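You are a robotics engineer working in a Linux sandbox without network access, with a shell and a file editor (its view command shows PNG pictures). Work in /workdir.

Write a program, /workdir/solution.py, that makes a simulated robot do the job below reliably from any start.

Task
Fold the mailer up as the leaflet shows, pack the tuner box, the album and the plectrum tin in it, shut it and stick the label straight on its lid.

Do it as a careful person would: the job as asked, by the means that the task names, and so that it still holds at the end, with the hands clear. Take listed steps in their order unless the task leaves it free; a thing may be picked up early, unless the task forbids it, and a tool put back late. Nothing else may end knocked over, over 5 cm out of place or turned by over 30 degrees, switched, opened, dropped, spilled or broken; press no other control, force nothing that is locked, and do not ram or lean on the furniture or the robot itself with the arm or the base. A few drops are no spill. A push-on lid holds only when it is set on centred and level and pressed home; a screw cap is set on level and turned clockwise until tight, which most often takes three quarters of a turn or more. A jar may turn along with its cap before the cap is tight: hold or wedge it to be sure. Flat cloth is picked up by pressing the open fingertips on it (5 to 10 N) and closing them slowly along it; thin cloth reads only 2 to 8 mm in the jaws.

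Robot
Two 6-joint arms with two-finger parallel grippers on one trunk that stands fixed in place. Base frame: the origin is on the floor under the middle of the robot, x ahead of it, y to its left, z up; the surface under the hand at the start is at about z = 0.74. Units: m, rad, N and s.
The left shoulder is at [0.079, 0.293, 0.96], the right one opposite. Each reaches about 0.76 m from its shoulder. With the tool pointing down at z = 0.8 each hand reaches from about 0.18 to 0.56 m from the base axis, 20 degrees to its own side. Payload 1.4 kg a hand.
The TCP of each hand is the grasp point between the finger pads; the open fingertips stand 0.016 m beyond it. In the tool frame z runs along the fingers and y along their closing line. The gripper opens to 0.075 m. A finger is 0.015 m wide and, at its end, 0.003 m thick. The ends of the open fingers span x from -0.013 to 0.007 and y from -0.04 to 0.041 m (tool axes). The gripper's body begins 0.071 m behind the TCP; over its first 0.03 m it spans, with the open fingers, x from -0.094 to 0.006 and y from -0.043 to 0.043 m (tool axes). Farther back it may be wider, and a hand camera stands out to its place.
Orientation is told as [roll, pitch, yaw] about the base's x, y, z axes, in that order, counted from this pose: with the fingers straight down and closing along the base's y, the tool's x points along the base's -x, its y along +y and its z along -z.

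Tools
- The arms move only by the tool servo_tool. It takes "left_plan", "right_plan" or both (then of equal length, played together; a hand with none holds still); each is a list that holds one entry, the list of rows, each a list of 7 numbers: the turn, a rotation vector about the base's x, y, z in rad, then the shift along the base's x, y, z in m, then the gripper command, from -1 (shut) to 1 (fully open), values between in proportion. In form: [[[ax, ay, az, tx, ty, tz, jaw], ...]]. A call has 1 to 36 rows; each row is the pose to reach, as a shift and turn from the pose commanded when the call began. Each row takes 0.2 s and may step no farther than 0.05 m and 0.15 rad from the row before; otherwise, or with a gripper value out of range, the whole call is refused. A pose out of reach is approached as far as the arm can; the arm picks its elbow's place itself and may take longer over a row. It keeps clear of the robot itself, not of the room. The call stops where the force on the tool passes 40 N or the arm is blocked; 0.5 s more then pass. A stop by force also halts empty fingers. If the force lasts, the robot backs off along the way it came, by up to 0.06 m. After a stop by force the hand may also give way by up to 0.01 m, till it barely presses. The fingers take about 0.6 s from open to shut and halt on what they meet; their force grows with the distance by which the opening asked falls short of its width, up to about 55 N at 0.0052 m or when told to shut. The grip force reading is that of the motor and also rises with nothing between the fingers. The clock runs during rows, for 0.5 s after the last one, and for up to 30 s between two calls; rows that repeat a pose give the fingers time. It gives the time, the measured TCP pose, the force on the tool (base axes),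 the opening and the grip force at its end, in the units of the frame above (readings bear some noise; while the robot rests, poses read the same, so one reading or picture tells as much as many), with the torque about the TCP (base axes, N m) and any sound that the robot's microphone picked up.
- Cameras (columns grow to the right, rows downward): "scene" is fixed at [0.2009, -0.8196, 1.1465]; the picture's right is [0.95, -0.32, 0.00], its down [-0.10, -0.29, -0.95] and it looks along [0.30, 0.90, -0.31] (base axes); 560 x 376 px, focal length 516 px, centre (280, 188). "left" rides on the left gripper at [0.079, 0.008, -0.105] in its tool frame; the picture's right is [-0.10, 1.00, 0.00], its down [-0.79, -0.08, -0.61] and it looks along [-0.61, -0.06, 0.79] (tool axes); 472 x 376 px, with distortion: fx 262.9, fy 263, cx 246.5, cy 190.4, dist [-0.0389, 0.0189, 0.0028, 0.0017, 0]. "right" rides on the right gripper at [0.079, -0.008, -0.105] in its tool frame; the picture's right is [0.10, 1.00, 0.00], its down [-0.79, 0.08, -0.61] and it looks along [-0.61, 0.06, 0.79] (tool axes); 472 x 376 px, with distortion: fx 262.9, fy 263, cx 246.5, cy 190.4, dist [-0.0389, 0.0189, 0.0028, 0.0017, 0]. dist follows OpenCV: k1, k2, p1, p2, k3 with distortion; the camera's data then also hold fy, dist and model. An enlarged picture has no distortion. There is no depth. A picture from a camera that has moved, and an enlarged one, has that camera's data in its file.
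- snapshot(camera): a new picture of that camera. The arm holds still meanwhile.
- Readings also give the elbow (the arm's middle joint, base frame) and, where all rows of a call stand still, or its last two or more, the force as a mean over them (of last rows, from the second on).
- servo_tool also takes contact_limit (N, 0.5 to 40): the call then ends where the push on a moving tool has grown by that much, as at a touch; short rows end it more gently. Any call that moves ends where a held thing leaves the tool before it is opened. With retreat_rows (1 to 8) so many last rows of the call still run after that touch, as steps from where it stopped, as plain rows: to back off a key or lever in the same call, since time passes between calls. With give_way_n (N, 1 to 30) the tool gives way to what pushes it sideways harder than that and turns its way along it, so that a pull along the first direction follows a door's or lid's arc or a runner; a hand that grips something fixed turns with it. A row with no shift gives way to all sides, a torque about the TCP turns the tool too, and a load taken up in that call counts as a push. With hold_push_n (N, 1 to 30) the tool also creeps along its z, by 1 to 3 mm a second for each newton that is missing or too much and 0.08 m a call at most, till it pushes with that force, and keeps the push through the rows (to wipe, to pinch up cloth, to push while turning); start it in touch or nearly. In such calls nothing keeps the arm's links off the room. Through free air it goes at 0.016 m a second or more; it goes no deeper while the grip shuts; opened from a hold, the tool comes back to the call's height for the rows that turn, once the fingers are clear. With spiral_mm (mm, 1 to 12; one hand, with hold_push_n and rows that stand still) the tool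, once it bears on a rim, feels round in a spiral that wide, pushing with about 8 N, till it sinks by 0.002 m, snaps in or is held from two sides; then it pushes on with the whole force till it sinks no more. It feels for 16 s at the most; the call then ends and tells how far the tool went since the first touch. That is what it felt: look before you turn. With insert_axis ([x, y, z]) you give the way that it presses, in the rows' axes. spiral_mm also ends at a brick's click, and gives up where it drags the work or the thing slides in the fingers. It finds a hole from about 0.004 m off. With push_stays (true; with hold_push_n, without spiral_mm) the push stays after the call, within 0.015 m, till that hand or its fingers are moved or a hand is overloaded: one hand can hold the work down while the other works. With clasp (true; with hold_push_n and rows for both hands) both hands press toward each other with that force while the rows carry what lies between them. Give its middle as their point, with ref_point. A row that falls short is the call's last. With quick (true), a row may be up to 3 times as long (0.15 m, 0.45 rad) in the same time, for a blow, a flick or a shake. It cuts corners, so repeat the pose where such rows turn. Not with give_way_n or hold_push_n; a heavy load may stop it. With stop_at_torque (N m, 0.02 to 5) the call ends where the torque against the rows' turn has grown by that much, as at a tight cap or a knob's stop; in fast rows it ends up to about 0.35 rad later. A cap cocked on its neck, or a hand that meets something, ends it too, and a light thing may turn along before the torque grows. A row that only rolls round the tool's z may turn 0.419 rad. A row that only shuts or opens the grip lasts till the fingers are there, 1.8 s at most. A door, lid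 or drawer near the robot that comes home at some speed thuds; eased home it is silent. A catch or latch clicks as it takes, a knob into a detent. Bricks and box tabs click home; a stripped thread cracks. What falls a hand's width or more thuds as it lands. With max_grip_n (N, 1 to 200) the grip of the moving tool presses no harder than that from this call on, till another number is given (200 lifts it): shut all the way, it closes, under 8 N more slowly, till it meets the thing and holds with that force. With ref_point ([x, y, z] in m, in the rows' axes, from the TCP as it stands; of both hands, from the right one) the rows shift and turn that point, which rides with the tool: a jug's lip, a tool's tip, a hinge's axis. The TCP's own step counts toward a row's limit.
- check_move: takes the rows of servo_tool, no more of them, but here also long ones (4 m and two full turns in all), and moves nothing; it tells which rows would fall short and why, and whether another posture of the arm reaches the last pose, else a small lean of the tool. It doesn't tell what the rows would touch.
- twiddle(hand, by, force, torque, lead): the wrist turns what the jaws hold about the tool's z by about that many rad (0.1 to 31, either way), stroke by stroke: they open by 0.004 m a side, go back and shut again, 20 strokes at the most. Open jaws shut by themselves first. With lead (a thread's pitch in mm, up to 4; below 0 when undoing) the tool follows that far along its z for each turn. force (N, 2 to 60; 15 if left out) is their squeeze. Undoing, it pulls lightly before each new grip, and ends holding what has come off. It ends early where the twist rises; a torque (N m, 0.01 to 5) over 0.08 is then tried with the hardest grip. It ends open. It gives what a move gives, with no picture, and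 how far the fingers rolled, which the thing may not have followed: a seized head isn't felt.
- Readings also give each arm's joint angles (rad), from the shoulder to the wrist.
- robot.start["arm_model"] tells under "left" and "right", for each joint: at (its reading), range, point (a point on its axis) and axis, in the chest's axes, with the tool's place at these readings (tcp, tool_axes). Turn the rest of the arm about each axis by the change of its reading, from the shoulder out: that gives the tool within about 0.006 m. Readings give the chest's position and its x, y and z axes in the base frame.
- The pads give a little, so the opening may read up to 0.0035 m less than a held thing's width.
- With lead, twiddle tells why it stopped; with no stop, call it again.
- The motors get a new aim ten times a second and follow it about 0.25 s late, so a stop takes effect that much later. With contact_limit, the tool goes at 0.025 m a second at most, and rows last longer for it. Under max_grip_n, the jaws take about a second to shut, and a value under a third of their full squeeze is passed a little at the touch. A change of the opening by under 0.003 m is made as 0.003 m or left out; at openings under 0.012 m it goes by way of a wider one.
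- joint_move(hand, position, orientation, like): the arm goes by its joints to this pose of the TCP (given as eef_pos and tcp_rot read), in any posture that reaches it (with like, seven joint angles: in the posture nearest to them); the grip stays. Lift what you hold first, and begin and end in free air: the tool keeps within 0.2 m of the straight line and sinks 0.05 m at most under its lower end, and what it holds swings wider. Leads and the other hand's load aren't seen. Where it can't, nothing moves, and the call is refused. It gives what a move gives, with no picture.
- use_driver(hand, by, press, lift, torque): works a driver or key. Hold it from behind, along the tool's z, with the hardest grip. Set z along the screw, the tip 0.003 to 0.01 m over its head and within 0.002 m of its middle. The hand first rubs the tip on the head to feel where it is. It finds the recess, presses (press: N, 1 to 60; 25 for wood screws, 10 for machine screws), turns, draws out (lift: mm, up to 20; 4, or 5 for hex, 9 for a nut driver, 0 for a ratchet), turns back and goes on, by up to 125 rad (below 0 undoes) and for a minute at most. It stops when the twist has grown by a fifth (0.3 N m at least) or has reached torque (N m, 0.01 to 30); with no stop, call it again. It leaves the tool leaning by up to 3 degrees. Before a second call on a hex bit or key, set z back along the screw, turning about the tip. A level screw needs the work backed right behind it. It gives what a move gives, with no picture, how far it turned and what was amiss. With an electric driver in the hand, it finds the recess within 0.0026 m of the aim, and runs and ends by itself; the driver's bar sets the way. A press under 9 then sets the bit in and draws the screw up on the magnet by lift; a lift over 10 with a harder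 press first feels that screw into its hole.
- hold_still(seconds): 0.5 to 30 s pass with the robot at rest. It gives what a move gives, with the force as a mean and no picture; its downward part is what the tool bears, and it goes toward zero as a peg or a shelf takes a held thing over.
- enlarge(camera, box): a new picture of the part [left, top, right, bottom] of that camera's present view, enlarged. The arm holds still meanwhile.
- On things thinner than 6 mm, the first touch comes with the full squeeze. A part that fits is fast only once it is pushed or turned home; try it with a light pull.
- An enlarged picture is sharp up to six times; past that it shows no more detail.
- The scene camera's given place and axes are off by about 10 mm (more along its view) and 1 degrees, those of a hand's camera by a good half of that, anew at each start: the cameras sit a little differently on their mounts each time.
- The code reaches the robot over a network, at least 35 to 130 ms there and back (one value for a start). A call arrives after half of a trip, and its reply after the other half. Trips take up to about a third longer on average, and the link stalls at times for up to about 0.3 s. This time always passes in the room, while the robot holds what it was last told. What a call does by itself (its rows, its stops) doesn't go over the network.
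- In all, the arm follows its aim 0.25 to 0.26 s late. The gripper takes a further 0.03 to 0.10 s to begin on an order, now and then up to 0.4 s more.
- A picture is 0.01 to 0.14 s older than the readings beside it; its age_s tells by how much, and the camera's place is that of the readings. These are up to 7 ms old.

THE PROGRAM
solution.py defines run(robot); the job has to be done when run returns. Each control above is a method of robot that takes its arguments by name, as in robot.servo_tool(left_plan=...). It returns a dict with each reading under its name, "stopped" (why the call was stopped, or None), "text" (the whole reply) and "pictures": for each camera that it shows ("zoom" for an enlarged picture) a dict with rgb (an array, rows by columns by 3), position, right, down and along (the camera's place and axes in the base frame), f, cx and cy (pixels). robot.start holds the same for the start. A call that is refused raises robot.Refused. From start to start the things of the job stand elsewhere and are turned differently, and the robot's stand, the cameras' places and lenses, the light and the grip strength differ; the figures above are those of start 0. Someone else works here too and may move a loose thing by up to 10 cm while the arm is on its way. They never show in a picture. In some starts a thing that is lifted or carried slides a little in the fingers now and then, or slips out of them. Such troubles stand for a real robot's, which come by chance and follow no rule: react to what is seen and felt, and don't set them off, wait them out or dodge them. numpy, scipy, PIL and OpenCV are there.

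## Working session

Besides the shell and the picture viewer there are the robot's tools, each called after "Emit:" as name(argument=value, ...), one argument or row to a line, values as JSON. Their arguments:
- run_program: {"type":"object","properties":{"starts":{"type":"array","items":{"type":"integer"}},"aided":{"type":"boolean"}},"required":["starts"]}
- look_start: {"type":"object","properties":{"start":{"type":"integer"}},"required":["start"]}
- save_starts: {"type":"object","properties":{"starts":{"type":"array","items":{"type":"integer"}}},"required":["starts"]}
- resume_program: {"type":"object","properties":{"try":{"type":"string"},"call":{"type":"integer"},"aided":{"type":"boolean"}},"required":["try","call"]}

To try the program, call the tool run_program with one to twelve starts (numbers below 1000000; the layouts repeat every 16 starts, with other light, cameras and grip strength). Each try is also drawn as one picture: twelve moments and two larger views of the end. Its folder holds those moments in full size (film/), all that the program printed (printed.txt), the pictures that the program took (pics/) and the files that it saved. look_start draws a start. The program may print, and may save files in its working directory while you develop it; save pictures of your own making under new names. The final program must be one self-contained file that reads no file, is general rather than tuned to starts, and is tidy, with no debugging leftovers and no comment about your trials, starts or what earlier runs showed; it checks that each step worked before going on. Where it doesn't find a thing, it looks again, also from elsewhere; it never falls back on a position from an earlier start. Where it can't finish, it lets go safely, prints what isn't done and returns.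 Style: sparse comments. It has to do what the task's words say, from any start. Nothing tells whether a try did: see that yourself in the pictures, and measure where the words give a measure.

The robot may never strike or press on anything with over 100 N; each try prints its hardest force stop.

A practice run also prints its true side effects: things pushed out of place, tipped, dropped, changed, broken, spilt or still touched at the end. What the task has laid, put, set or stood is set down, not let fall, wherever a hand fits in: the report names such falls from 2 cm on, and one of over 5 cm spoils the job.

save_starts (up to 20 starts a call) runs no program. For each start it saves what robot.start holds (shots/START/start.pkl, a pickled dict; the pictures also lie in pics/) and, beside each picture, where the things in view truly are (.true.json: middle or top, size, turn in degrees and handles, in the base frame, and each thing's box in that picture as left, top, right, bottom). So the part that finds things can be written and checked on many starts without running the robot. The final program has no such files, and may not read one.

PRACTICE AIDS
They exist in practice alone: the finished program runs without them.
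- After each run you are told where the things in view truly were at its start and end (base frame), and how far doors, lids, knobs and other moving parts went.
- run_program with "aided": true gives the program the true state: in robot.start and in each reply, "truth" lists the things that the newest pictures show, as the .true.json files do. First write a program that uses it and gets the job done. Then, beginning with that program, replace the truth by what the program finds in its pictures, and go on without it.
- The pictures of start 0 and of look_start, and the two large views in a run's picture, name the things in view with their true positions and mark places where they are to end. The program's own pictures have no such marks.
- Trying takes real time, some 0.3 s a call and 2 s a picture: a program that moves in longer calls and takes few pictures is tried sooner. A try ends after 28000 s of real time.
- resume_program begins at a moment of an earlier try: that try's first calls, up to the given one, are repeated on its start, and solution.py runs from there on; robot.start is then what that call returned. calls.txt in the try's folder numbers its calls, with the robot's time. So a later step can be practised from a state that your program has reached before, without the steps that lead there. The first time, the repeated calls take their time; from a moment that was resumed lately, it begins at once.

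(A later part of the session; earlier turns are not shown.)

Emit:
run_program(
  starts=[17,20,22,23,24,25,26,29],
  aided=true,
)

```text
start 17: the program ran to its end; ended at 1268 s after 609 calls; force stops 0; side effects: ml box front is still touched; picture: runs/083_start17/film.png
truly, at the start (base frame, m): mailer middle [0.339, -0.125, 0.741], turned -73.0 degrees; tuner box middle [0.286, 0.179, 0.749], turned -4.0 degrees; mailer inside top [0.343, -0.124, 0.743], turned -73.0 degrees; album middle [0.552, 0.269, 0.748], turned 117.0 degrees; plectrum tin middle [0.441, 0.218, 0.748], turned -142.0 degrees; label middle [0.551, -0.38, 0.815], turned -62.0 degrees; mailer front wall middle [0.246, -0.153, 0.741], turned to 0.0 degrees (shut 90.0, open 0.0); mailer left outer wall middle [0.3, 0.009, 0.741], turned to 0.0 degrees (shut 90.0, open 0.0); mailer back wall middle [0.433, -0.097, 0.741], turned to -0.0 degrees (shut 90.0, open 0.0); mailer left front ear middle [0.208, -0.023, 0.741], turned to -0.0 degrees (shut 90.0, open 0.0); mailer left wall top middle [0.29, 0.043, 0.741], turned to 0.0 degrees (shut 90.0, open 0.0); mailer right outer wall middle [0.379, -0.259, 0.741], turned to 0.0 degrees (shut 90.0, open 0.0); mailer left back ear middle [0.394, 0.032, 0.741], turned to 0.0 degrees (shut 90.0, open 0.0); mailer right front ear middle [0.285, -0.282, 0.741], turned to -0.0 degrees (shut 90.0, open 0.0); mailer left inner wall middle [0.28, 0.076, 0.741], turned to 0.0 degrees (shut 90.0, open 0.0); mailer right wall top middle [0.389, -0.293, 0.741], turned to 0.0 degrees (shut 90.0, open 0.0)
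truly, at the end (base frame, m): mailer middle [0.37, -0.03, 0.742], turned -93.0 degrees; tuner box middle [0.321, 0.378, 0.749], turned 19.0 degrees; mailer inside top [0.374, -0.03, 0.743], turned -93.0 degrees; label middle [0.551, -0.38, 0.815], turned -62.0 degrees; mailer right front ear middle [0.328, -0.137, 0.771], turned to 80.5 degrees (shut 90.0, open 0.0); mailer right outer wall middle [0.363, -0.17, 0.742], turned to 0.8 degrees (shut 90.0, open 0.0); mailer front wall middle [0.304, -0.026, 0.773], turned to 91.0 degrees (shut 90.0, open 0.0); mailer right back ear middle [0.401, -0.136, 0.772], turned to 90.8 degrees (shut 90.0, open 0.0); mailer right wall top middle [0.361, -0.204, 0.743], turned to 0.3 degrees (shut 90.0, open 0.0); mailer left inner wall middle [0.376, 0.071, 0.775], turned to 98.9 degrees (shut 90.0, open 0.0); mailer left wall top middle [0.376, 0.075, 0.805], turned to 80.3 degrees (shut 90.0, open 0.0); mailer left outer wall middle [0.376, 0.079, 0.773], turned to 89.6 degrees (shut 90.0, open 0.0); mailer right inner wall middle [0.359, -0.239, 0.743], turned to 0.2 degrees (shut 90.0, open 0.0); mailer right lid wing middle [0.429, -0.154, 0.871], turned to 0.2 degrees (shut 90.0, open 0.0); mailer back wall middle [0.437, -0.033, 0.774], turned to 90.2 degrees (shut 90.0, open 0.0); mailer lid middle [0.436, -0.033, 0.87], turned to -0.1 degrees (shut 90.0, open 0.0)
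truly, parts that move: mailer front wall turns from 90 (shut) to 0 (open) degrees: 0 at the start, 0 to 146.9 on the way, 91 at the end; mailer left outer wall turns from 90 (shut) to 0 (open) degrees: 0 at the start, -0.1 to 90.4 on the way, 89.6 at the end; mailer back wall turns from 90 (shut) to 0 (open) degrees: -0 at the start, -0 to 147.8 on the way, 90.2 at the end; mailer left front ear turns from 90 (shut) to 0 (open) degrees: -0 at the start, -25.5 to 138.5 on the way, 89.6 at the end; mailer left wall top turns from 90 (shut) to 0 (open) degrees: 0 at the start, 0 to 98.1 on the way, 80.3 at the end; mailer right outer wall turns from 90 (shut) to 0 (open) degrees: 0 at the start, 0 to 5.9 on the way, 0.8 at the end; mailer left back ear turns from 90 (shut) to 0 (open) degrees: 0 at the start, -27.8 to 155 on the way, 89.6 at the end; mailer right front ear turns from 90 (shut) to 0 (open) degrees: -0 at the start, -25.5 to 150 on the way, 80.5 at the end
STOPPED at 9 lock the right side a side wall didn't click home

start 20: the program ran to its end; ended at 1712 s after 901 calls; force stops 10, the hardest at 50 N; side effects: ml box front is still touched; picture: runs/083_start20/film.png
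truly, at the start (base frame, m): mailer middle [0.417, 0.001, 0.741], turned -85.0 degrees; tuner box middle [0.536, 0.284, 0.749], turned -3.0 degrees; mailer inside top [0.421, 0.002, 0.743], turned -85.0 degrees; album middle [0.648, 0.322, 0.748], turned 68.0 degrees; plectrum tin middle [0.405, 0.314, 0.748], turned 26.0 degrees; label middle [0.59, -0.22, 0.815], turned -90.0 degrees; mailer front wall middle [0.32, -0.007, 0.741], turned to 0.0 degrees (shut 90.0, open 0.0); mailer right front ear middle [0.332, -0.141, 0.741], turned to -0.0 degrees (shut 90.0, open 0.0); mailer left inner wall middle [0.4, 0.21, 0.741], turned to 0.0 degrees (shut 90.0, open 0.0); mailer left wall top middle [0.403, 0.176, 0.741], turned to 0.0 degrees (shut 90.0, open 0.0); mailer left front ear middle [0.309, 0.128, 0.741], turned to -0.0 degrees (shut 90.0, open 0.0); mailer right outer wall middle [0.429, -0.138, 0.741], turned to 0.0 degrees (shut 90.0, open 0.0); mailer left outer wall middle [0.405, 0.141, 0.741], turned to 0.0 degrees (shut 90.0, open 0.0); mailer right wall top middle [0.431, -0.173, 0.741], turned to 0.0 degrees (shut 90.0, open 0.0); mailer right inner wall middle [0.434, -0.207, 0.741], turned to 0.0 degrees (shut 90.0, open 0.0); mailer left back ear middle [0.502, 0.144, 0.741], turned to 0.0 degrees (shut 90.0, open 0.0)
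truly, at the end (base frame, m): mailer middle [0.389, -0.009, 0.742], turned -90.0 degrees; tuner box middle [0.513, 0.4, 0.749], turned 11.0 degrees; mailer inside top [0.393, -0.009, 0.743], turned -90.0 degrees; album middle [0.648, 0.322, 0.748], turned 68.0 degrees; plectrum tin middle [0.369, 0.395, 0.748], turned 18.0 degrees; label middle [0.59, -0.22, 0.815], turned -90.0 degrees; mailer right front ear middle [0.352, -0.114, 0.771], turned to 88.7 degrees (shut 90.0, open 0.0); mailer right outer wall middle [0.388, -0.149, 0.742], turned to 0.7 degrees (shut 90.0, open 0.0); mailer right back ear middle [0.425, -0.115, 0.773], turned to 89.0 degrees (shut 90.0, open 0.0); mailer front wall middle [0.323, -0.009, 0.773], turned to 90.9 degrees (shut 90.0, open 0.0); mailer right wall top middle [0.388, -0.184, 0.743], turned to 0.2 degrees (shut 90.0, open 0.0); mailer left inner wall middle [0.389, 0.092, 0.774], turned to 86.8 degrees (shut 90.0, open 0.0); mailer left wall top middle [0.389, 0.096, 0.805], turned to 92.5 degrees (shut 90.0, open 0.0); mailer left outer wall middle [0.389, 0.099, 0.774], turned to 89.6 degrees (shut 90.0, open 0.0); mailer right inner wall middle [0.387, -0.218, 0.743], turned to 0.1 degrees (shut 90.0, open 0.0); mailer right lid wing middle [0.454, -0.13, 0.872], turned to 0.6 degrees (shut 90.0, open 0.0)
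truly, parts that move: mailer front wall turns from 90 (shut) to 0 (open) degrees: 0 at the start, -0.1 to 141.8 on the way, 90.9 at the end; mailer right front ear turns from 90 (shut) to 0 (open) degrees: -0 at the start, -11.7 to 153.1 on the way, 88.7 at the end; mailer left inner wall turns from 90 (shut) to 0 (open) degrees: 0 at the start, -0.1 to 107.7 on the way, 86.8 at the end; mailer left wall top turns from 90 (shut) to 0 (open) degrees: 0 at the start, 0 to 94.2 on the way, 92.5 at the end; mailer left front ear turns from 90 (shut) to 0 (open) degrees: -0 at the start, -11.7 to 140.6 on the way, 89.6 at the end; mailer right outer wall turns from 90 (shut) to 0 (open) degrees: 0 at the start, 0 to 4.8 on the way, 0.7 at the end; mailer left outer wall turns from 90 (shut) to 0 (open) degrees: 0 at the start, -0.1 to 90.4 on the way, 89.6 at the end; mailer right wall top turns from 90 (shut) to 0 (open) degrees: 0 at the start, 0 to 0.6 on the way, 0.2 at the end
STOPPED at 9 lock the right side a side wall didn't click home

start 22: the program ran to its end; ended at 1478 s after 718 calls; force stops 3, the hardest at 48 N; side effects: ml box front is still touched; picture: runs/083_start22/film.png
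truly, at the start (base frame, m): mailer middle [0.333, -0.123, 0.741], turned -93.0 degrees; tuner box middle [0.37, 0.202, 0.749], turned 116.0 degrees; mailer inside top [0.337, -0.123, 0.743], turned -93.0 degrees; album middle [0.613, 0.132, 0.748], turned 165.0 degrees; plectrum tin middle [0.275, 0.187, 0.748], turned -89.0 degrees; label middle [0.505, -0.37, 0.815], turned -95.0 degrees; mailer left inner wall middle [0.345, 0.086, 0.741], turned to 0.0 degrees (shut 90.0, open 0.0); mailer left wall top middle [0.343, 0.052, 0.741], turned to 0.0 degrees (shut 90.0, open 0.0); mailer right back ear middle [0.421, -0.263, 0.741], turned to 0.0 degrees (shut 90.0, open 0.0); mailer right outer wall middle [0.324, -0.263, 0.741], turned to 0.0 degrees (shut 90.0, open 0.0); mailer left outer wall middle [0.341, 0.017, 0.741], turned to 0.0 degrees (shut 90.0, open 0.0); mailer back wall middle [0.431, -0.129, 0.741], turned to -0.0 degrees (shut 90.0, open 0.0); mailer left front ear middle [0.244, 0.017, 0.741], turned to -0.0 degrees (shut 90.0, open 0.0); mailer right wall top middle [0.322, -0.297, 0.741], turned to 0.0 degrees (shut 90.0, open 0.0); mailer right inner wall middle [0.32, -0.332, 0.741], turned to 0.0 degrees (shut 90.0, open 0.0); mailer left back ear middle [0.437, 0.006, 0.741], turned to 0.0 degrees (shut 90.0, open 0.0)
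truly, at the end (base frame, m): mailer middle [0.362, -0.017, 0.742], turned -88.0 degrees; mailer inside top [0.366, -0.017, 0.743], turned -88.0 degrees; plectrum tin middle [0.475, 0.389, 0.748], turned 13.0 degrees; label middle [0.505, -0.37, 0.815], turned -95.0 degrees; mailer right front ear middle [0.329, -0.13, 0.771], turned to 76.9 degrees (shut 90.0, open 0.0); mailer right outer wall middle [0.367, -0.157, 0.742], turned to 0.7 degrees (shut 90.0, open 0.0); mailer right back ear middle [0.402, -0.127, 0.772], turned to 78.8 degrees (shut 90.0, open 0.0); mailer front wall middle [0.296, -0.02, 0.773], turned to 90.8 degrees (shut 90.0, open 0.0); mailer right wall top middle [0.368, -0.192, 0.743], turned to 0.5 degrees (shut 90.0, open 0.0); mailer left inner wall middle [0.358, 0.084, 0.774], turned to 87.8 degrees (shut 90.0, open 0.0); mailer left outer wall middle [0.358, 0.091, 0.773], turned to 89.6 degrees (shut 90.0, open 0.0); mailer left wall top middle [0.358, 0.088, 0.805], turned to 91.6 degrees (shut 90.0, open 0.0); mailer right inner wall middle [0.369, -0.226, 0.744], turned to 0.3 degrees (shut 90.0, open 0.0); mailer right lid wing middle [0.43, -0.136, 0.872], turned to 0.1 degrees (shut 90.0, open 0.0); mailer back wall middle [0.428, -0.015, 0.774], turned to 90.9 degrees (shut 90.0, open 0.0); mailer lid middle [0.426, -0.015, 0.87], turned to -0.1 degrees (shut 90.0, open 0.0)
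truly, parts that move: mailer left inner wall turns from 90 (shut) to 0 (open) degrees: 0 at the start, -0.1 to 112.8 on the way, 87.8 at the end; mailer left wall top turns from 90 (shut) to 0 (open) degrees: 0 at the start, 0 to 98.1 on the way, 91.6 at the end; mailer right back ear turns from 90 (shut) to 0 (open) degrees: 0 at the start, -13.2 to 157.6 on the way, 78.8 at the end; mailer right outer wall turns from 90 (shut) to 0 (open) degrees: 0 at the start, -0.2 to 5.7 on the way, 0.7 at the end; mailer left outer wall turns from 90 (shut) to 0 (open) degrees: 0 at the start, -0.2 to 90.5 on the way, 89.6 at the end; mailer back wall turns from 90 (shut) to 0 (open) degrees: -0 at the start, -0 to 147.7 on the way, 90.9 at the end; mailer left front ear turns from 90 (shut) to 0 (open) degrees: -0 at the start, -23.9 to 145.3 on the way, 89.6 at the end; mailer right wall top turns from 90 (shut) to 0 (open) degrees: 0 at the start, 0 to 1.1 on the way, 0.5 at the end
STOPPED at 9 lock the right side a side wall didn't click home

start 23: the program ran to its end; ended at 1265 s after 594 calls; force stops 0; side effects: ml box front is still touched; picture: runs/083_start23/film.png
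truly, at the start (base frame, m): mailer middle [0.357, -0.152, 0.741], turned -107.0 degrees; tuner box middle [0.413, 0.193, 0.749], turned -82.0 degrees; mailer inside top [0.361, -0.154, 0.743], turned -107.0 degrees; album middle [0.608, 0.075, 0.748], turned 138.0 degrees; plectrum tin middle [0.297, 0.194, 0.748], turned 51.0 degrees; label middle [0.445, -0.439, 0.815], turned -88.0 degrees; mailer back wall middle [0.451, -0.182, 0.741], turned to -0.0 degrees (shut 90.0, open 0.0); mailer right outer wall middle [0.315, -0.286, 0.741], turned to 0.0 degrees (shut 90.0, open 0.0); mailer left front ear middle [0.304, 0.005, 0.741], turned to -0.0 degrees (shut 90.0, open 0.0); mailer right back ear middle [0.409, -0.31, 0.741], turned to 0.0 degrees (shut 90.0, open 0.0); mailer left inner wall middle [0.419, 0.047, 0.741], turned to 0.0 degrees (shut 90.0, open 0.0); mailer right wall top middle [0.305, -0.319, 0.741], turned to 0.0 degrees (shut 90.0, open 0.0); mailer left wall top middle [0.409, 0.014, 0.741], turned to 0.0 degrees (shut 90.0, open 0.0); mailer front wall middle [0.263, -0.123, 0.741], turned to 0.0 degrees (shut 90.0, open 0.0); mailer left outer wall middle [0.398, -0.019, 0.741], turned to 0.0 degrees (shut 90.0, open 0.0); mailer right front ear middle [0.224, -0.253, 0.741], turned to -0.0 degrees (shut 90.0, open 0.0)
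truly, at the end (base frame, m): mailer middle [0.376, -0.001, 0.754], turned -93.0 degrees; plectrum tin middle [0.29, 0.398, 0.748], turned -133.0 degrees; label middle [0.445, -0.439, 0.815], turned -88.0 degrees; mailer front wall middle [0.309, 0.0, 0.784], turned to 89.9 degrees (shut 90.0, open 0.0); mailer right inner wall middle [0.364, -0.209, 0.744], turned to 0.9 degrees (shut 90.0, open 0.0); mailer left inner wall middle [0.382, 0.096, 0.797], turned to 98.2 degrees (shut 90.0, open 0.0); mailer left outer wall middle [0.382, 0.103, 0.797], turned to 89.6 degrees (shut 90.0, open 0.0); mailer left wall top middle [0.381, 0.097, 0.828], turned to 81.0 degrees (shut 90.0, open 0.0); mailer right wall top middle [0.366, -0.175, 0.743], turned to 0.8 degrees (shut 90.0, open 0.0); mailer left back ear middle [0.418, 0.098, 0.795], turned to 89.6 degrees (shut 90.0, open 0.0); mailer right outer wall middle [0.368, -0.14, 0.743], turned to 6.0 degrees (shut 90.0, open 0.0); mailer back wall middle [0.442, -0.008, 0.786], turned to 90.6 degrees (shut 90.0, open 0.0); mailer right front ear middle [0.333, -0.109, 0.772], turned to 83.5 degrees (shut 90.0, open 0.0); mailer right back ear middle [0.406, -0.116, 0.773], turned to 80.0 degrees (shut 90.0, open 0.0); mailer lid middle [0.439, -0.018, 0.882], turned to -0.3 degrees (shut 90.0, open 0.0); mailer right lid wing middle [0.432, -0.138, 0.871], turned to 0.1 degrees (shut 90.0, open 0.0)
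truly, parts that move: mailer back wall turns from 90 (shut) to 0 (open) degrees: -0 at the start, -0 to 147.9 on the way, 90.6 at the end; mailer right outer wall turns from 90 (shut) to 0 (open) degrees: 0 at the start, 0 to 6.3 on the way, 6 at the end; mailer left front ear turns from 90 (shut) to 0 (open) degrees: -0 at the start, -24.7 to 147.7 on the way, 89.6 at the end; mailer right back ear turns from 90 (shut) to 0 (open) degrees: 0 at the start, -13.5 to 156.4 on the way, 80 at the end; mailer left inner wall turns from 90 (shut) to 0 (open) degrees: 0 at the start, -0.1 to 110.6 on the way, 98.2 at the end; mailer right wall top turns from 90 (shut) to 0 (open) degrees: 0 at the start, 0 to 0.9 on the way, 0.8 at the end; mailer left wall top turns from 90 (shut) to 0 (open) degrees: 0 at the start, 0 to 98.4 on the way, 81 at the end; mailer front wall turns from 90 (shut) to 0 (open) degrees: 0 at the start, 0 to 146.7 on the way, 89.9 at the end
STOPPED at 9 lock the right side the mailer has moved

start 24: the program ran to its end; ended at 1241 s after 601 calls; force stops 2, the hardest at 40 N; side effects: ml box front is still touched; picture: runs/083_start24/film.png
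truly, at the start (base frame, m): mailer middle [0.334, -0.023, 0.741], turned -75.0 degrees; tuner box middle [0.42, 0.273, 0.749], turned -60.0 degrees; mailer inside top [0.337, -0.022, 0.743], turned -75.0 degrees; album middle [0.568, 0.243, 0.748], turned 164.0 degrees; plectrum tin middle [0.284, 0.309, 0.748], turned 4.0 degrees; label middle [0.533, -0.329, 0.815], turned -93.0 degrees; mailer front wall middle [0.239, -0.047, 0.741], turned to 0.0 degrees (shut 90.0, open 0.0); mailer left inner wall middle [0.281, 0.18, 0.741], turned to 0.0 degrees (shut 90.0, open 0.0); mailer left wall top middle [0.29, 0.146, 0.741], turned to 0.0 degrees (shut 90.0, open 0.0); mailer left outer wall middle [0.298, 0.113, 0.741], turned to 0.0 degrees (shut 90.0, open 0.0); mailer left back ear middle [0.393, 0.132, 0.741], turned to 0.0 degrees (shut 90.0, open 0.0); mailer right front ear middle [0.274, -0.178, 0.741], turned to -0.0 degrees (shut 90.0, open 0.0); mailer left front ear middle [0.206, 0.083, 0.741], turned to -0.0 degrees (shut 90.0, open 0.0); mailer right outer wall middle [0.369, -0.158, 0.741], turned to 0.0 degrees (shut 90.0, open 0.0); mailer back wall middle [0.429, 0.002, 0.741], turned to -0.0 degrees (shut 90.0, open 0.0); mailer right wall top middle [0.377, -0.192, 0.741], turned to 0.0 degrees (shut 90.0, open 0.0)
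truly, at the end (base frame, m): mailer middle [0.358, -0.017, 0.742], turned -89.0 degrees; tuner box middle [0.419, 0.391, 0.749], turned 14.0 degrees; mailer inside top [0.362, -0.017, 0.743], turned -89.0 degrees; album middle [0.568, 0.243, 0.748], turned 164.0 degrees; plectrum tin middle [0.293, 0.388, 0.748], turned 21.0 degrees; label middle [0.533, -0.329, 0.815], turned -93.0 degrees; mailer right front ear middle [0.321, -0.131, 0.772], turned to 72.8 degrees (shut 90.0, open 0.0); mailer right outer wall middle [0.359, -0.157, 0.742], turned to 0.1 degrees (shut 90.0, open 0.0); mailer right back ear middle [0.395, -0.121, 0.772], turned to 91.2 degrees (shut 90.0, open 0.0); mailer front wall middle [0.291, -0.018, 0.773], turned to 90.7 degrees (shut 90.0, open 0.0); mailer right wall top middle [0.36, -0.192, 0.742], turned to 4.4 degrees (shut 90.0, open 0.0); mailer left inner wall middle [0.356, 0.084, 0.775], turned to 97.9 degrees (shut 90.0, open 0.0); mailer left outer wall middle [0.356, 0.091, 0.774], turned to 89.6 degrees (shut 90.0, open 0.0); mailer left wall top middle [0.356, 0.088, 0.806], turned to 81.4 degrees (shut 90.0, open 0.0); mailer right inner wall middle [0.36, -0.226, 0.744], turned to -1.5 degrees (shut 90.0, open 0.0); mailer right lid wing middle [0.423, -0.137, 0.872], turned to 0.1 degrees (shut 90.0, open 0.0)
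truly, parts that move: mailer front wall turns from 90 (shut) to 0 (open) degrees: 0 at the start, 0 to 147 on the way, 90.7 at the end; mailer left inner wall turns from 90 (shut) to 0 (open) degrees: 0 at the start, -0.1 to 110.2 on the way, 97.9 at the end; mailer left wall top turns from 90 (shut) to 0 (open) degrees: 0 at the start, 0 to 98.1 on the way, 81.4 at the end; mailer left outer wall turns from 90 (shut) to 0 (open) degrees: 0 at the start, -0.1 to 90.4 on the way, 89.6 at the end; mailer left back ear turns from 90 (shut) to 0 (open) degrees: 0 at the start, -27.8 to 152.4 on the way, 89.6 at the end; mailer right front ear turns from 90 (shut) to 0 (open) degrees: -0 at the start, -25.6 to 150.4 on the way, 72.8 at the end; mailer left front ear turns from 90 (shut) to 0 (open) degrees: -0 at the start, -25.6 to 144.8 on the way, 89.6 at the end; mailer right outer wall turns from 90 (shut) to 0 (open) degrees: 0 at the start, 0 to 5.8 on the way, 0.1 at the end
STOPPED at 9 lock the right side a side wall didn't click home

start 25: the program ran to its end; ended at 1296 s after 608 calls; force stops 0; side effects: ml box front is still touched; ml box left front ear is still touched; picture: runs/083_start25/film.png
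truly, at the start (base frame, m): mailer middle [0.433, 0.034, 0.741], turned -107.0 degrees; tuner box middle [0.352, 0.353, 0.749], turned 142.0 degrees; mailer inside top [0.437, 0.033, 0.743], turned -107.0 degrees; album middle [0.554, 0.331, 0.748], turned -171.0 degrees; plectrum tin middle [0.625, 0.25, 0.748], turned 67.0 degrees; label middle [0.531, -0.246, 0.815], turned -84.0 degrees; mailer right front ear middle [0.302, -0.067, 0.741], turned to -0.0 degrees (shut 90.0, open 0.0); mailer left front ear middle [0.38, 0.191, 0.741], turned to 0.0 degrees (shut 90.0, open 0.0); mailer right outer wall middle [0.393, -0.1, 0.742], turned to 0.0 degrees (shut 90.0, open 0.0); mailer front wall middle [0.34, 0.062, 0.741], turned to 0.0 degrees (shut 90.0, open 0.0); mailer right wall top middle [0.383, -0.133, 0.742], turned to 0.0 degrees (shut 90.0, open 0.0); mailer right inner wall middle [0.373, -0.166, 0.742], turned to 0.0 degrees (shut 90.0, open 0.0); mailer left outer wall middle [0.474, 0.168, 0.742], turned to 0.0 degrees (shut 90.0, open 0.0); mailer left wall top middle [0.484, 0.201, 0.742], turned to 0.0 degrees (shut 90.0, open 0.0); mailer left inner wall middle [0.494, 0.234, 0.742], turned to 0.0 degrees (shut 90.0, open 0.0); mailer right back ear middle [0.487, -0.123, 0.742], turned to 0.0 degrees (shut 90.0, open 0.0)
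truly, at the end (base frame, m): mailer middle [0.369, 0.031, 0.742], turned -95.0 degrees; tuner box middle [0.352, 0.353, 0.749], turned 142.0 degrees; mailer inside top [0.373, 0.031, 0.743], turned -95.0 degrees; album middle [0.554, 0.331, 0.748], turned -171.0 degrees; plectrum tin middle [0.625, 0.25, 0.748], turned 67.0 degrees; label middle [0.531, -0.246, 0.815], turned -84.0 degrees; mailer left front ear middle [0.342, 0.141, 0.771], turned to 86.1 degrees (shut 90.0, open 0.0); mailer left outer wall middle [0.38, 0.17, 0.749], turned to 14.5 degrees (shut 90.0, open 0.0); mailer right front ear middle [0.324, -0.074, 0.771], turned to 83.3 degrees (shut 90.0, open 0.0); mailer left back ear middle [0.417, 0.133, 0.775], turned to 88.1 degrees (shut 90.0, open 0.0); mailer front wall middle [0.303, 0.037, 0.773], turned to 91.4 degrees (shut 90.0, open 0.0); mailer left wall top middle [0.383, 0.201, 0.761], turned to 61.4 degrees (shut 90.0, open 0.0); mailer left inner wall middle [0.384, 0.207, 0.794], turned to 3.9 degrees (shut 90.0, open 0.0); mailer right outer wall middle [0.357, -0.108, 0.742], turned to 0.2 degrees (shut 90.0, open 0.0); mailer right back ear middle [0.4, -0.078, 0.775], turned to 88.4 degrees (shut 90.0, open 0.0); mailer right wall top middle [0.354, -0.143, 0.742], turned to 0.1 degrees (shut 90.0, open 0.0)
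truly, parts that move: mailer right front ear turns from 90 (shut) to 0 (open) degrees: -0 at the start, -18.5 to 151 on the way, 83.3 at the end; mailer left front ear turns from 90 (shut) to 0 (open) degrees: 0 at the start, -18.5 to 142.8 on the way, 86.1 at the end; mailer right outer wall turns from 90 (shut) to 0 (open) degrees: 0 at the start, 0 to 2.2 on the way, 0.2 at the end; mailer front wall turns from 90 (shut) to 0 (open) degrees: 0 at the start, 0 to 144.4 on the way, 91.4 at the end; mailer right wall top turns from 90 (shut) to 0 (open) degrees: 0 at the start, 0 to 0.4 on the way, 0.1 at the end; mailer right inner wall turns from 90 (shut) to 0 (open) degrees: 0 at the start, 0 to 0.2 on the way, 0.1 at the end; mailer left outer wall turns from 90 (shut) to 0 (open) degrees: 0 at the start, -0.2 to 61.6 on the way, 14.5 at the end; mailer left wall top turns from 90 (shut) to 0 (open) degrees: 0 at the start, 0 to 106.5 on the way, 61.4 at the end
STOPPED at 8 lock the left side a side wall didn't click home

start 26: the program ran to its end; ended at 1205 s after 568 calls; force stops 1, the hardest at 40 N; side effects: ml box front is still touched; picture: runs/083_start26/film.png
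truly, at the start (base frame, m): mailer middle [0.334, 0.061, 0.741], turned -98.0 degrees; tuner box middle [0.457, 0.365, 0.749], turned 88.0 degrees; mailer inside top [0.338, 0.061, 0.743], turned -98.0 degrees; album middle [0.571, 0.39, 0.748], turned -20.0 degrees; plectrum tin middle [0.321, 0.416, 0.748], turned 74.0 degrees; label middle [0.499, -0.239, 0.815], turned -82.0 degrees; mailer left inner wall middle [0.364, 0.268, 0.741], turned to 0.0 degrees (shut 90.0, open 0.0); mailer right front ear middle [0.219, -0.058, 0.741], turned to -0.0 degrees (shut 90.0, open 0.0); mailer right outer wall middle [0.314, -0.077, 0.741], turned to 0.0 degrees (shut 90.0, open 0.0); mailer left wall top middle [0.359, 0.234, 0.741], turned to 0.0 degrees (shut 90.0, open 0.0); mailer right wall top middle [0.308, -0.112, 0.741], turned to 0.0 degrees (shut 90.0, open 0.0); mailer front wall middle [0.237, 0.075, 0.741], turned to 0.0 degrees (shut 90.0, open 0.0); mailer right inner wall middle [0.304, -0.146, 0.741], turned to 0.0 degrees (shut 90.0, open 0.0); mailer left outer wall middle [0.354, 0.2, 0.741], turned to 0.0 degrees (shut 90.0, open 0.0); mailer left front ear middle [0.258, 0.209, 0.741], turned to -0.0 degrees (shut 90.0, open 0.0); mailer right back ear middle [0.41, -0.086, 0.741], turned to 0.0 degrees (shut 90.0, open 0.0)
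truly, at the end (base frame, m): mailer middle [0.362, -0.001, 0.742], turned -95.0 degrees; tuner box middle [0.457, 0.365, 0.749], turned 88.0 degrees; mailer inside top [0.366, -0.002, 0.743], turned -95.0 degrees; album middle [0.571, 0.39, 0.748], turned -20.0 degrees; plectrum tin middle [0.321, 0.416, 0.748], turned 74.0 degrees; label middle [0.503, -0.236, 0.815], turned -84.0 degrees; mailer right front ear middle [0.313, -0.114, 0.772], turned to 67.6 degrees (shut 90.0, open 0.0); mailer right outer wall middle [0.35, -0.141, 0.742], turned to 0.6 degrees (shut 90.0, open 0.0); mailer right back ear middle [0.389, -0.116, 0.772], turned to 77.0 degrees (shut 90.0, open 0.0); mailer front wall middle [0.295, 0.005, 0.773], turned to 90.3 degrees (shut 90.0, open 0.0); mailer right wall top middle [0.347, -0.175, 0.743], turned to 0.3 degrees (shut 90.0, open 0.0); mailer left inner wall middle [0.37, 0.1, 0.775], turned to 98.6 degrees (shut 90.0, open 0.0); mailer left outer wall middle [0.371, 0.107, 0.774], turned to 89.6 degrees (shut 90.0, open 0.0); mailer left wall top middle [0.37, 0.104, 0.806], turned to 80.7 degrees (shut 90.0, open 0.0); mailer right inner wall middle [0.344, -0.21, 0.743], turned to 0.3 degrees (shut 90.0, open 0.0); mailer right lid wing middle [0.415, -0.127, 0.872], turned to -0.7 degrees (shut 90.0, open 0.0)
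truly, parts that move: mailer left inner wall turns from 90 (shut) to 0 (open) degrees: 0 at the start, 0 to 107.2 on the way, 98.6 at the end; mailer right front ear turns from 90 (shut) to 0 (open) degrees: -0 at the start, -27.8 to 153.7 on the way, 67.6 at the end; mailer right outer wall turns from 90 (shut) to 0 (open) degrees: 0 at the start, -0.1 to 6.5 on the way, 0.6 at the end; mailer left wall top turns from 90 (shut) to 0 (open) degrees: 0 at the start, 0 to 96.7 on the way, 80.7 at the end; mailer right wall top turns from 90 (shut) to 0 (open) degrees: 0 at the start, 0 to 0.8 on the way, 0.3 at the end; mailer front wall turns from 90 (shut) to 0 (open) degrees: 0 at the start, 0 to 147.7 on the way, 90.3 at the end; mailer right inner wall turns from 90 (shut) to 0 (open) degrees: 0 at the start, 0 to 0.5 on the way, 0.3 at the end; mailer left outer wall turns from 90 (shut) to 0 (open) degrees: 0 at the start, 0 to 90.4 on the way, 89.6 at the end
STOPPED at 9 lock the right side a side wall didn't click home

start 29: the program ran to its end; ended at 1440 s after 741 calls; force stops 3, the hardest at 40 N; side effects: ml box front is still touched; picture: runs/083_start29/film.png
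truly, at the start (base frame, m): mailer middle [0.337, -0.132, 0.741], turned -63.0 degrees; tuner box middle [0.33, 0.212, 0.749], turned -102.0 degrees; mailer inside top [0.341, -0.13, 0.743], turned -63.0 degrees; album middle [0.486, 0.19, 0.748], turned 24.0 degrees; plectrum tin middle [0.23, 0.155, 0.748], turned 2.0 degrees; label middle [0.479, -0.434, 0.815], turned -84.0 degrees; mailer left back ear middle [0.361, 0.032, 0.741], turned to 0.0 degrees (shut 90.0, open 0.0); mailer right outer wall middle [0.401, -0.256, 0.741], turned to 0.0 degrees (shut 90.0, open 0.0); mailer left inner wall middle [0.241, 0.054, 0.741], turned to 0.0 degrees (shut 90.0, open 0.0); mailer left wall top middle [0.257, 0.023, 0.741], turned to 0.0 degrees (shut 90.0, open 0.0); mailer front wall middle [0.25, -0.177, 0.741], turned to 0.0 degrees (shut 90.0, open 0.0); mailer left outer wall middle [0.273, -0.008, 0.741], turned to 0.0 degrees (shut 90.0, open 0.0); mailer right front ear middle [0.313, -0.296, 0.741], turned to -0.0 degrees (shut 90.0, open 0.0); mailer right wall top middle [0.417, -0.287, 0.741], turned to 0.0 degrees (shut 90.0, open 0.0); mailer back wall middle [0.425, -0.087, 0.741], turned to -0.0 degrees (shut 90.0, open 0.0); mailer left lid wing middle [0.456, 0.065, 0.741], turned to 0.0 degrees (shut 90.0, open 0.0)
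truly, at the end (base frame, m): mailer middle [0.372, 0.001, 0.742], turned -91.0 degrees; tuner box middle [0.32, 0.39, 0.749], turned -153.0 degrees; mailer inside top [0.376, 0.001, 0.743], turned -91.0 degrees; plectrum tin middle [0.256, 0.471, 0.748], turned 42.0 degrees; label middle [0.479, -0.434, 0.815], turned -84.0 degrees; mailer right front ear middle [0.333, -0.106, 0.771], turned to 83.8 degrees (shut 90.0, open 0.0); mailer right outer wall middle [0.369, -0.139, 0.742], turned to 0.7 degrees (shut 90.0, open 0.0); mailer right back ear middle [0.406, -0.109, 0.772], turned to 82.8 degrees (shut 90.0, open 0.0); mailer front wall middle [0.306, 0.002, 0.773], turned to 90.7 degrees (shut 90.0, open 0.0); mailer right wall top middle [0.368, -0.174, 0.743], turned to 10.9 degrees (shut 90.0, open 0.0); mailer left inner wall middle [0.375, 0.102, 0.775], turned to 98.4 degrees (shut 90.0, open 0.0); mailer left wall top middle [0.375, 0.106, 0.805], turned to 80.8 degrees (shut 90.0, open 0.0); mailer left outer wall middle [0.375, 0.109, 0.773], turned to 89.6 degrees (shut 90.0, open 0.0); mailer right inner wall middle [0.367, -0.208, 0.75], turned to 0.4 degrees (shut 90.0, open 0.0); mailer right lid wing middle [0.433, -0.121, 0.871], turned to 0.4 degrees (shut 90.0, open 0.0); mailer back wall middle [0.438, -0.001, 0.774], turned to 90.7 degrees (shut 90.0, open 0.0)
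truly, parts that move: mailer left back ear turns from 90 (shut) to 0 (open) degrees: 0 at the start, -26.4 to 147.9 on the way, 89.6 at the end; mailer right outer wall turns from 90 (shut) to 0 (open) degrees: 0 at the start, 0 to 6.2 on the way, 0.7 at the end; mailer left inner wall turns from 90 (shut) to 0 (open) degrees: 0 at the start, 0 to 111.3 on the way, 98.4 at the end; mailer left wall top turns from 90 (shut) to 0 (open) degrees: 0 at the start, 0 to 98.3 on the way, 80.8 at the end; mailer front wall turns from 90 (shut) to 0 (open) degrees: 0 at the start, 0 to 147.2 on the way, 90.7 at the end; mailer left outer wall turns from 90 (shut) to 0 (open) degrees: 0 at the start, 0 to 90.4 on the way, 89.6 at the end; mailer right front ear turns from 90 (shut) to 0 (open) degrees: -0 at the start, -26.3 to 150.2 on the way, 83.8 at the end; mailer right wall top turns from 90 (shut) to 0 (open) degrees: 0 at the start, 0 to 11 on the way, 10.9 at the end
STOPPED at 9 lock the right side a side wall didn't click home
```

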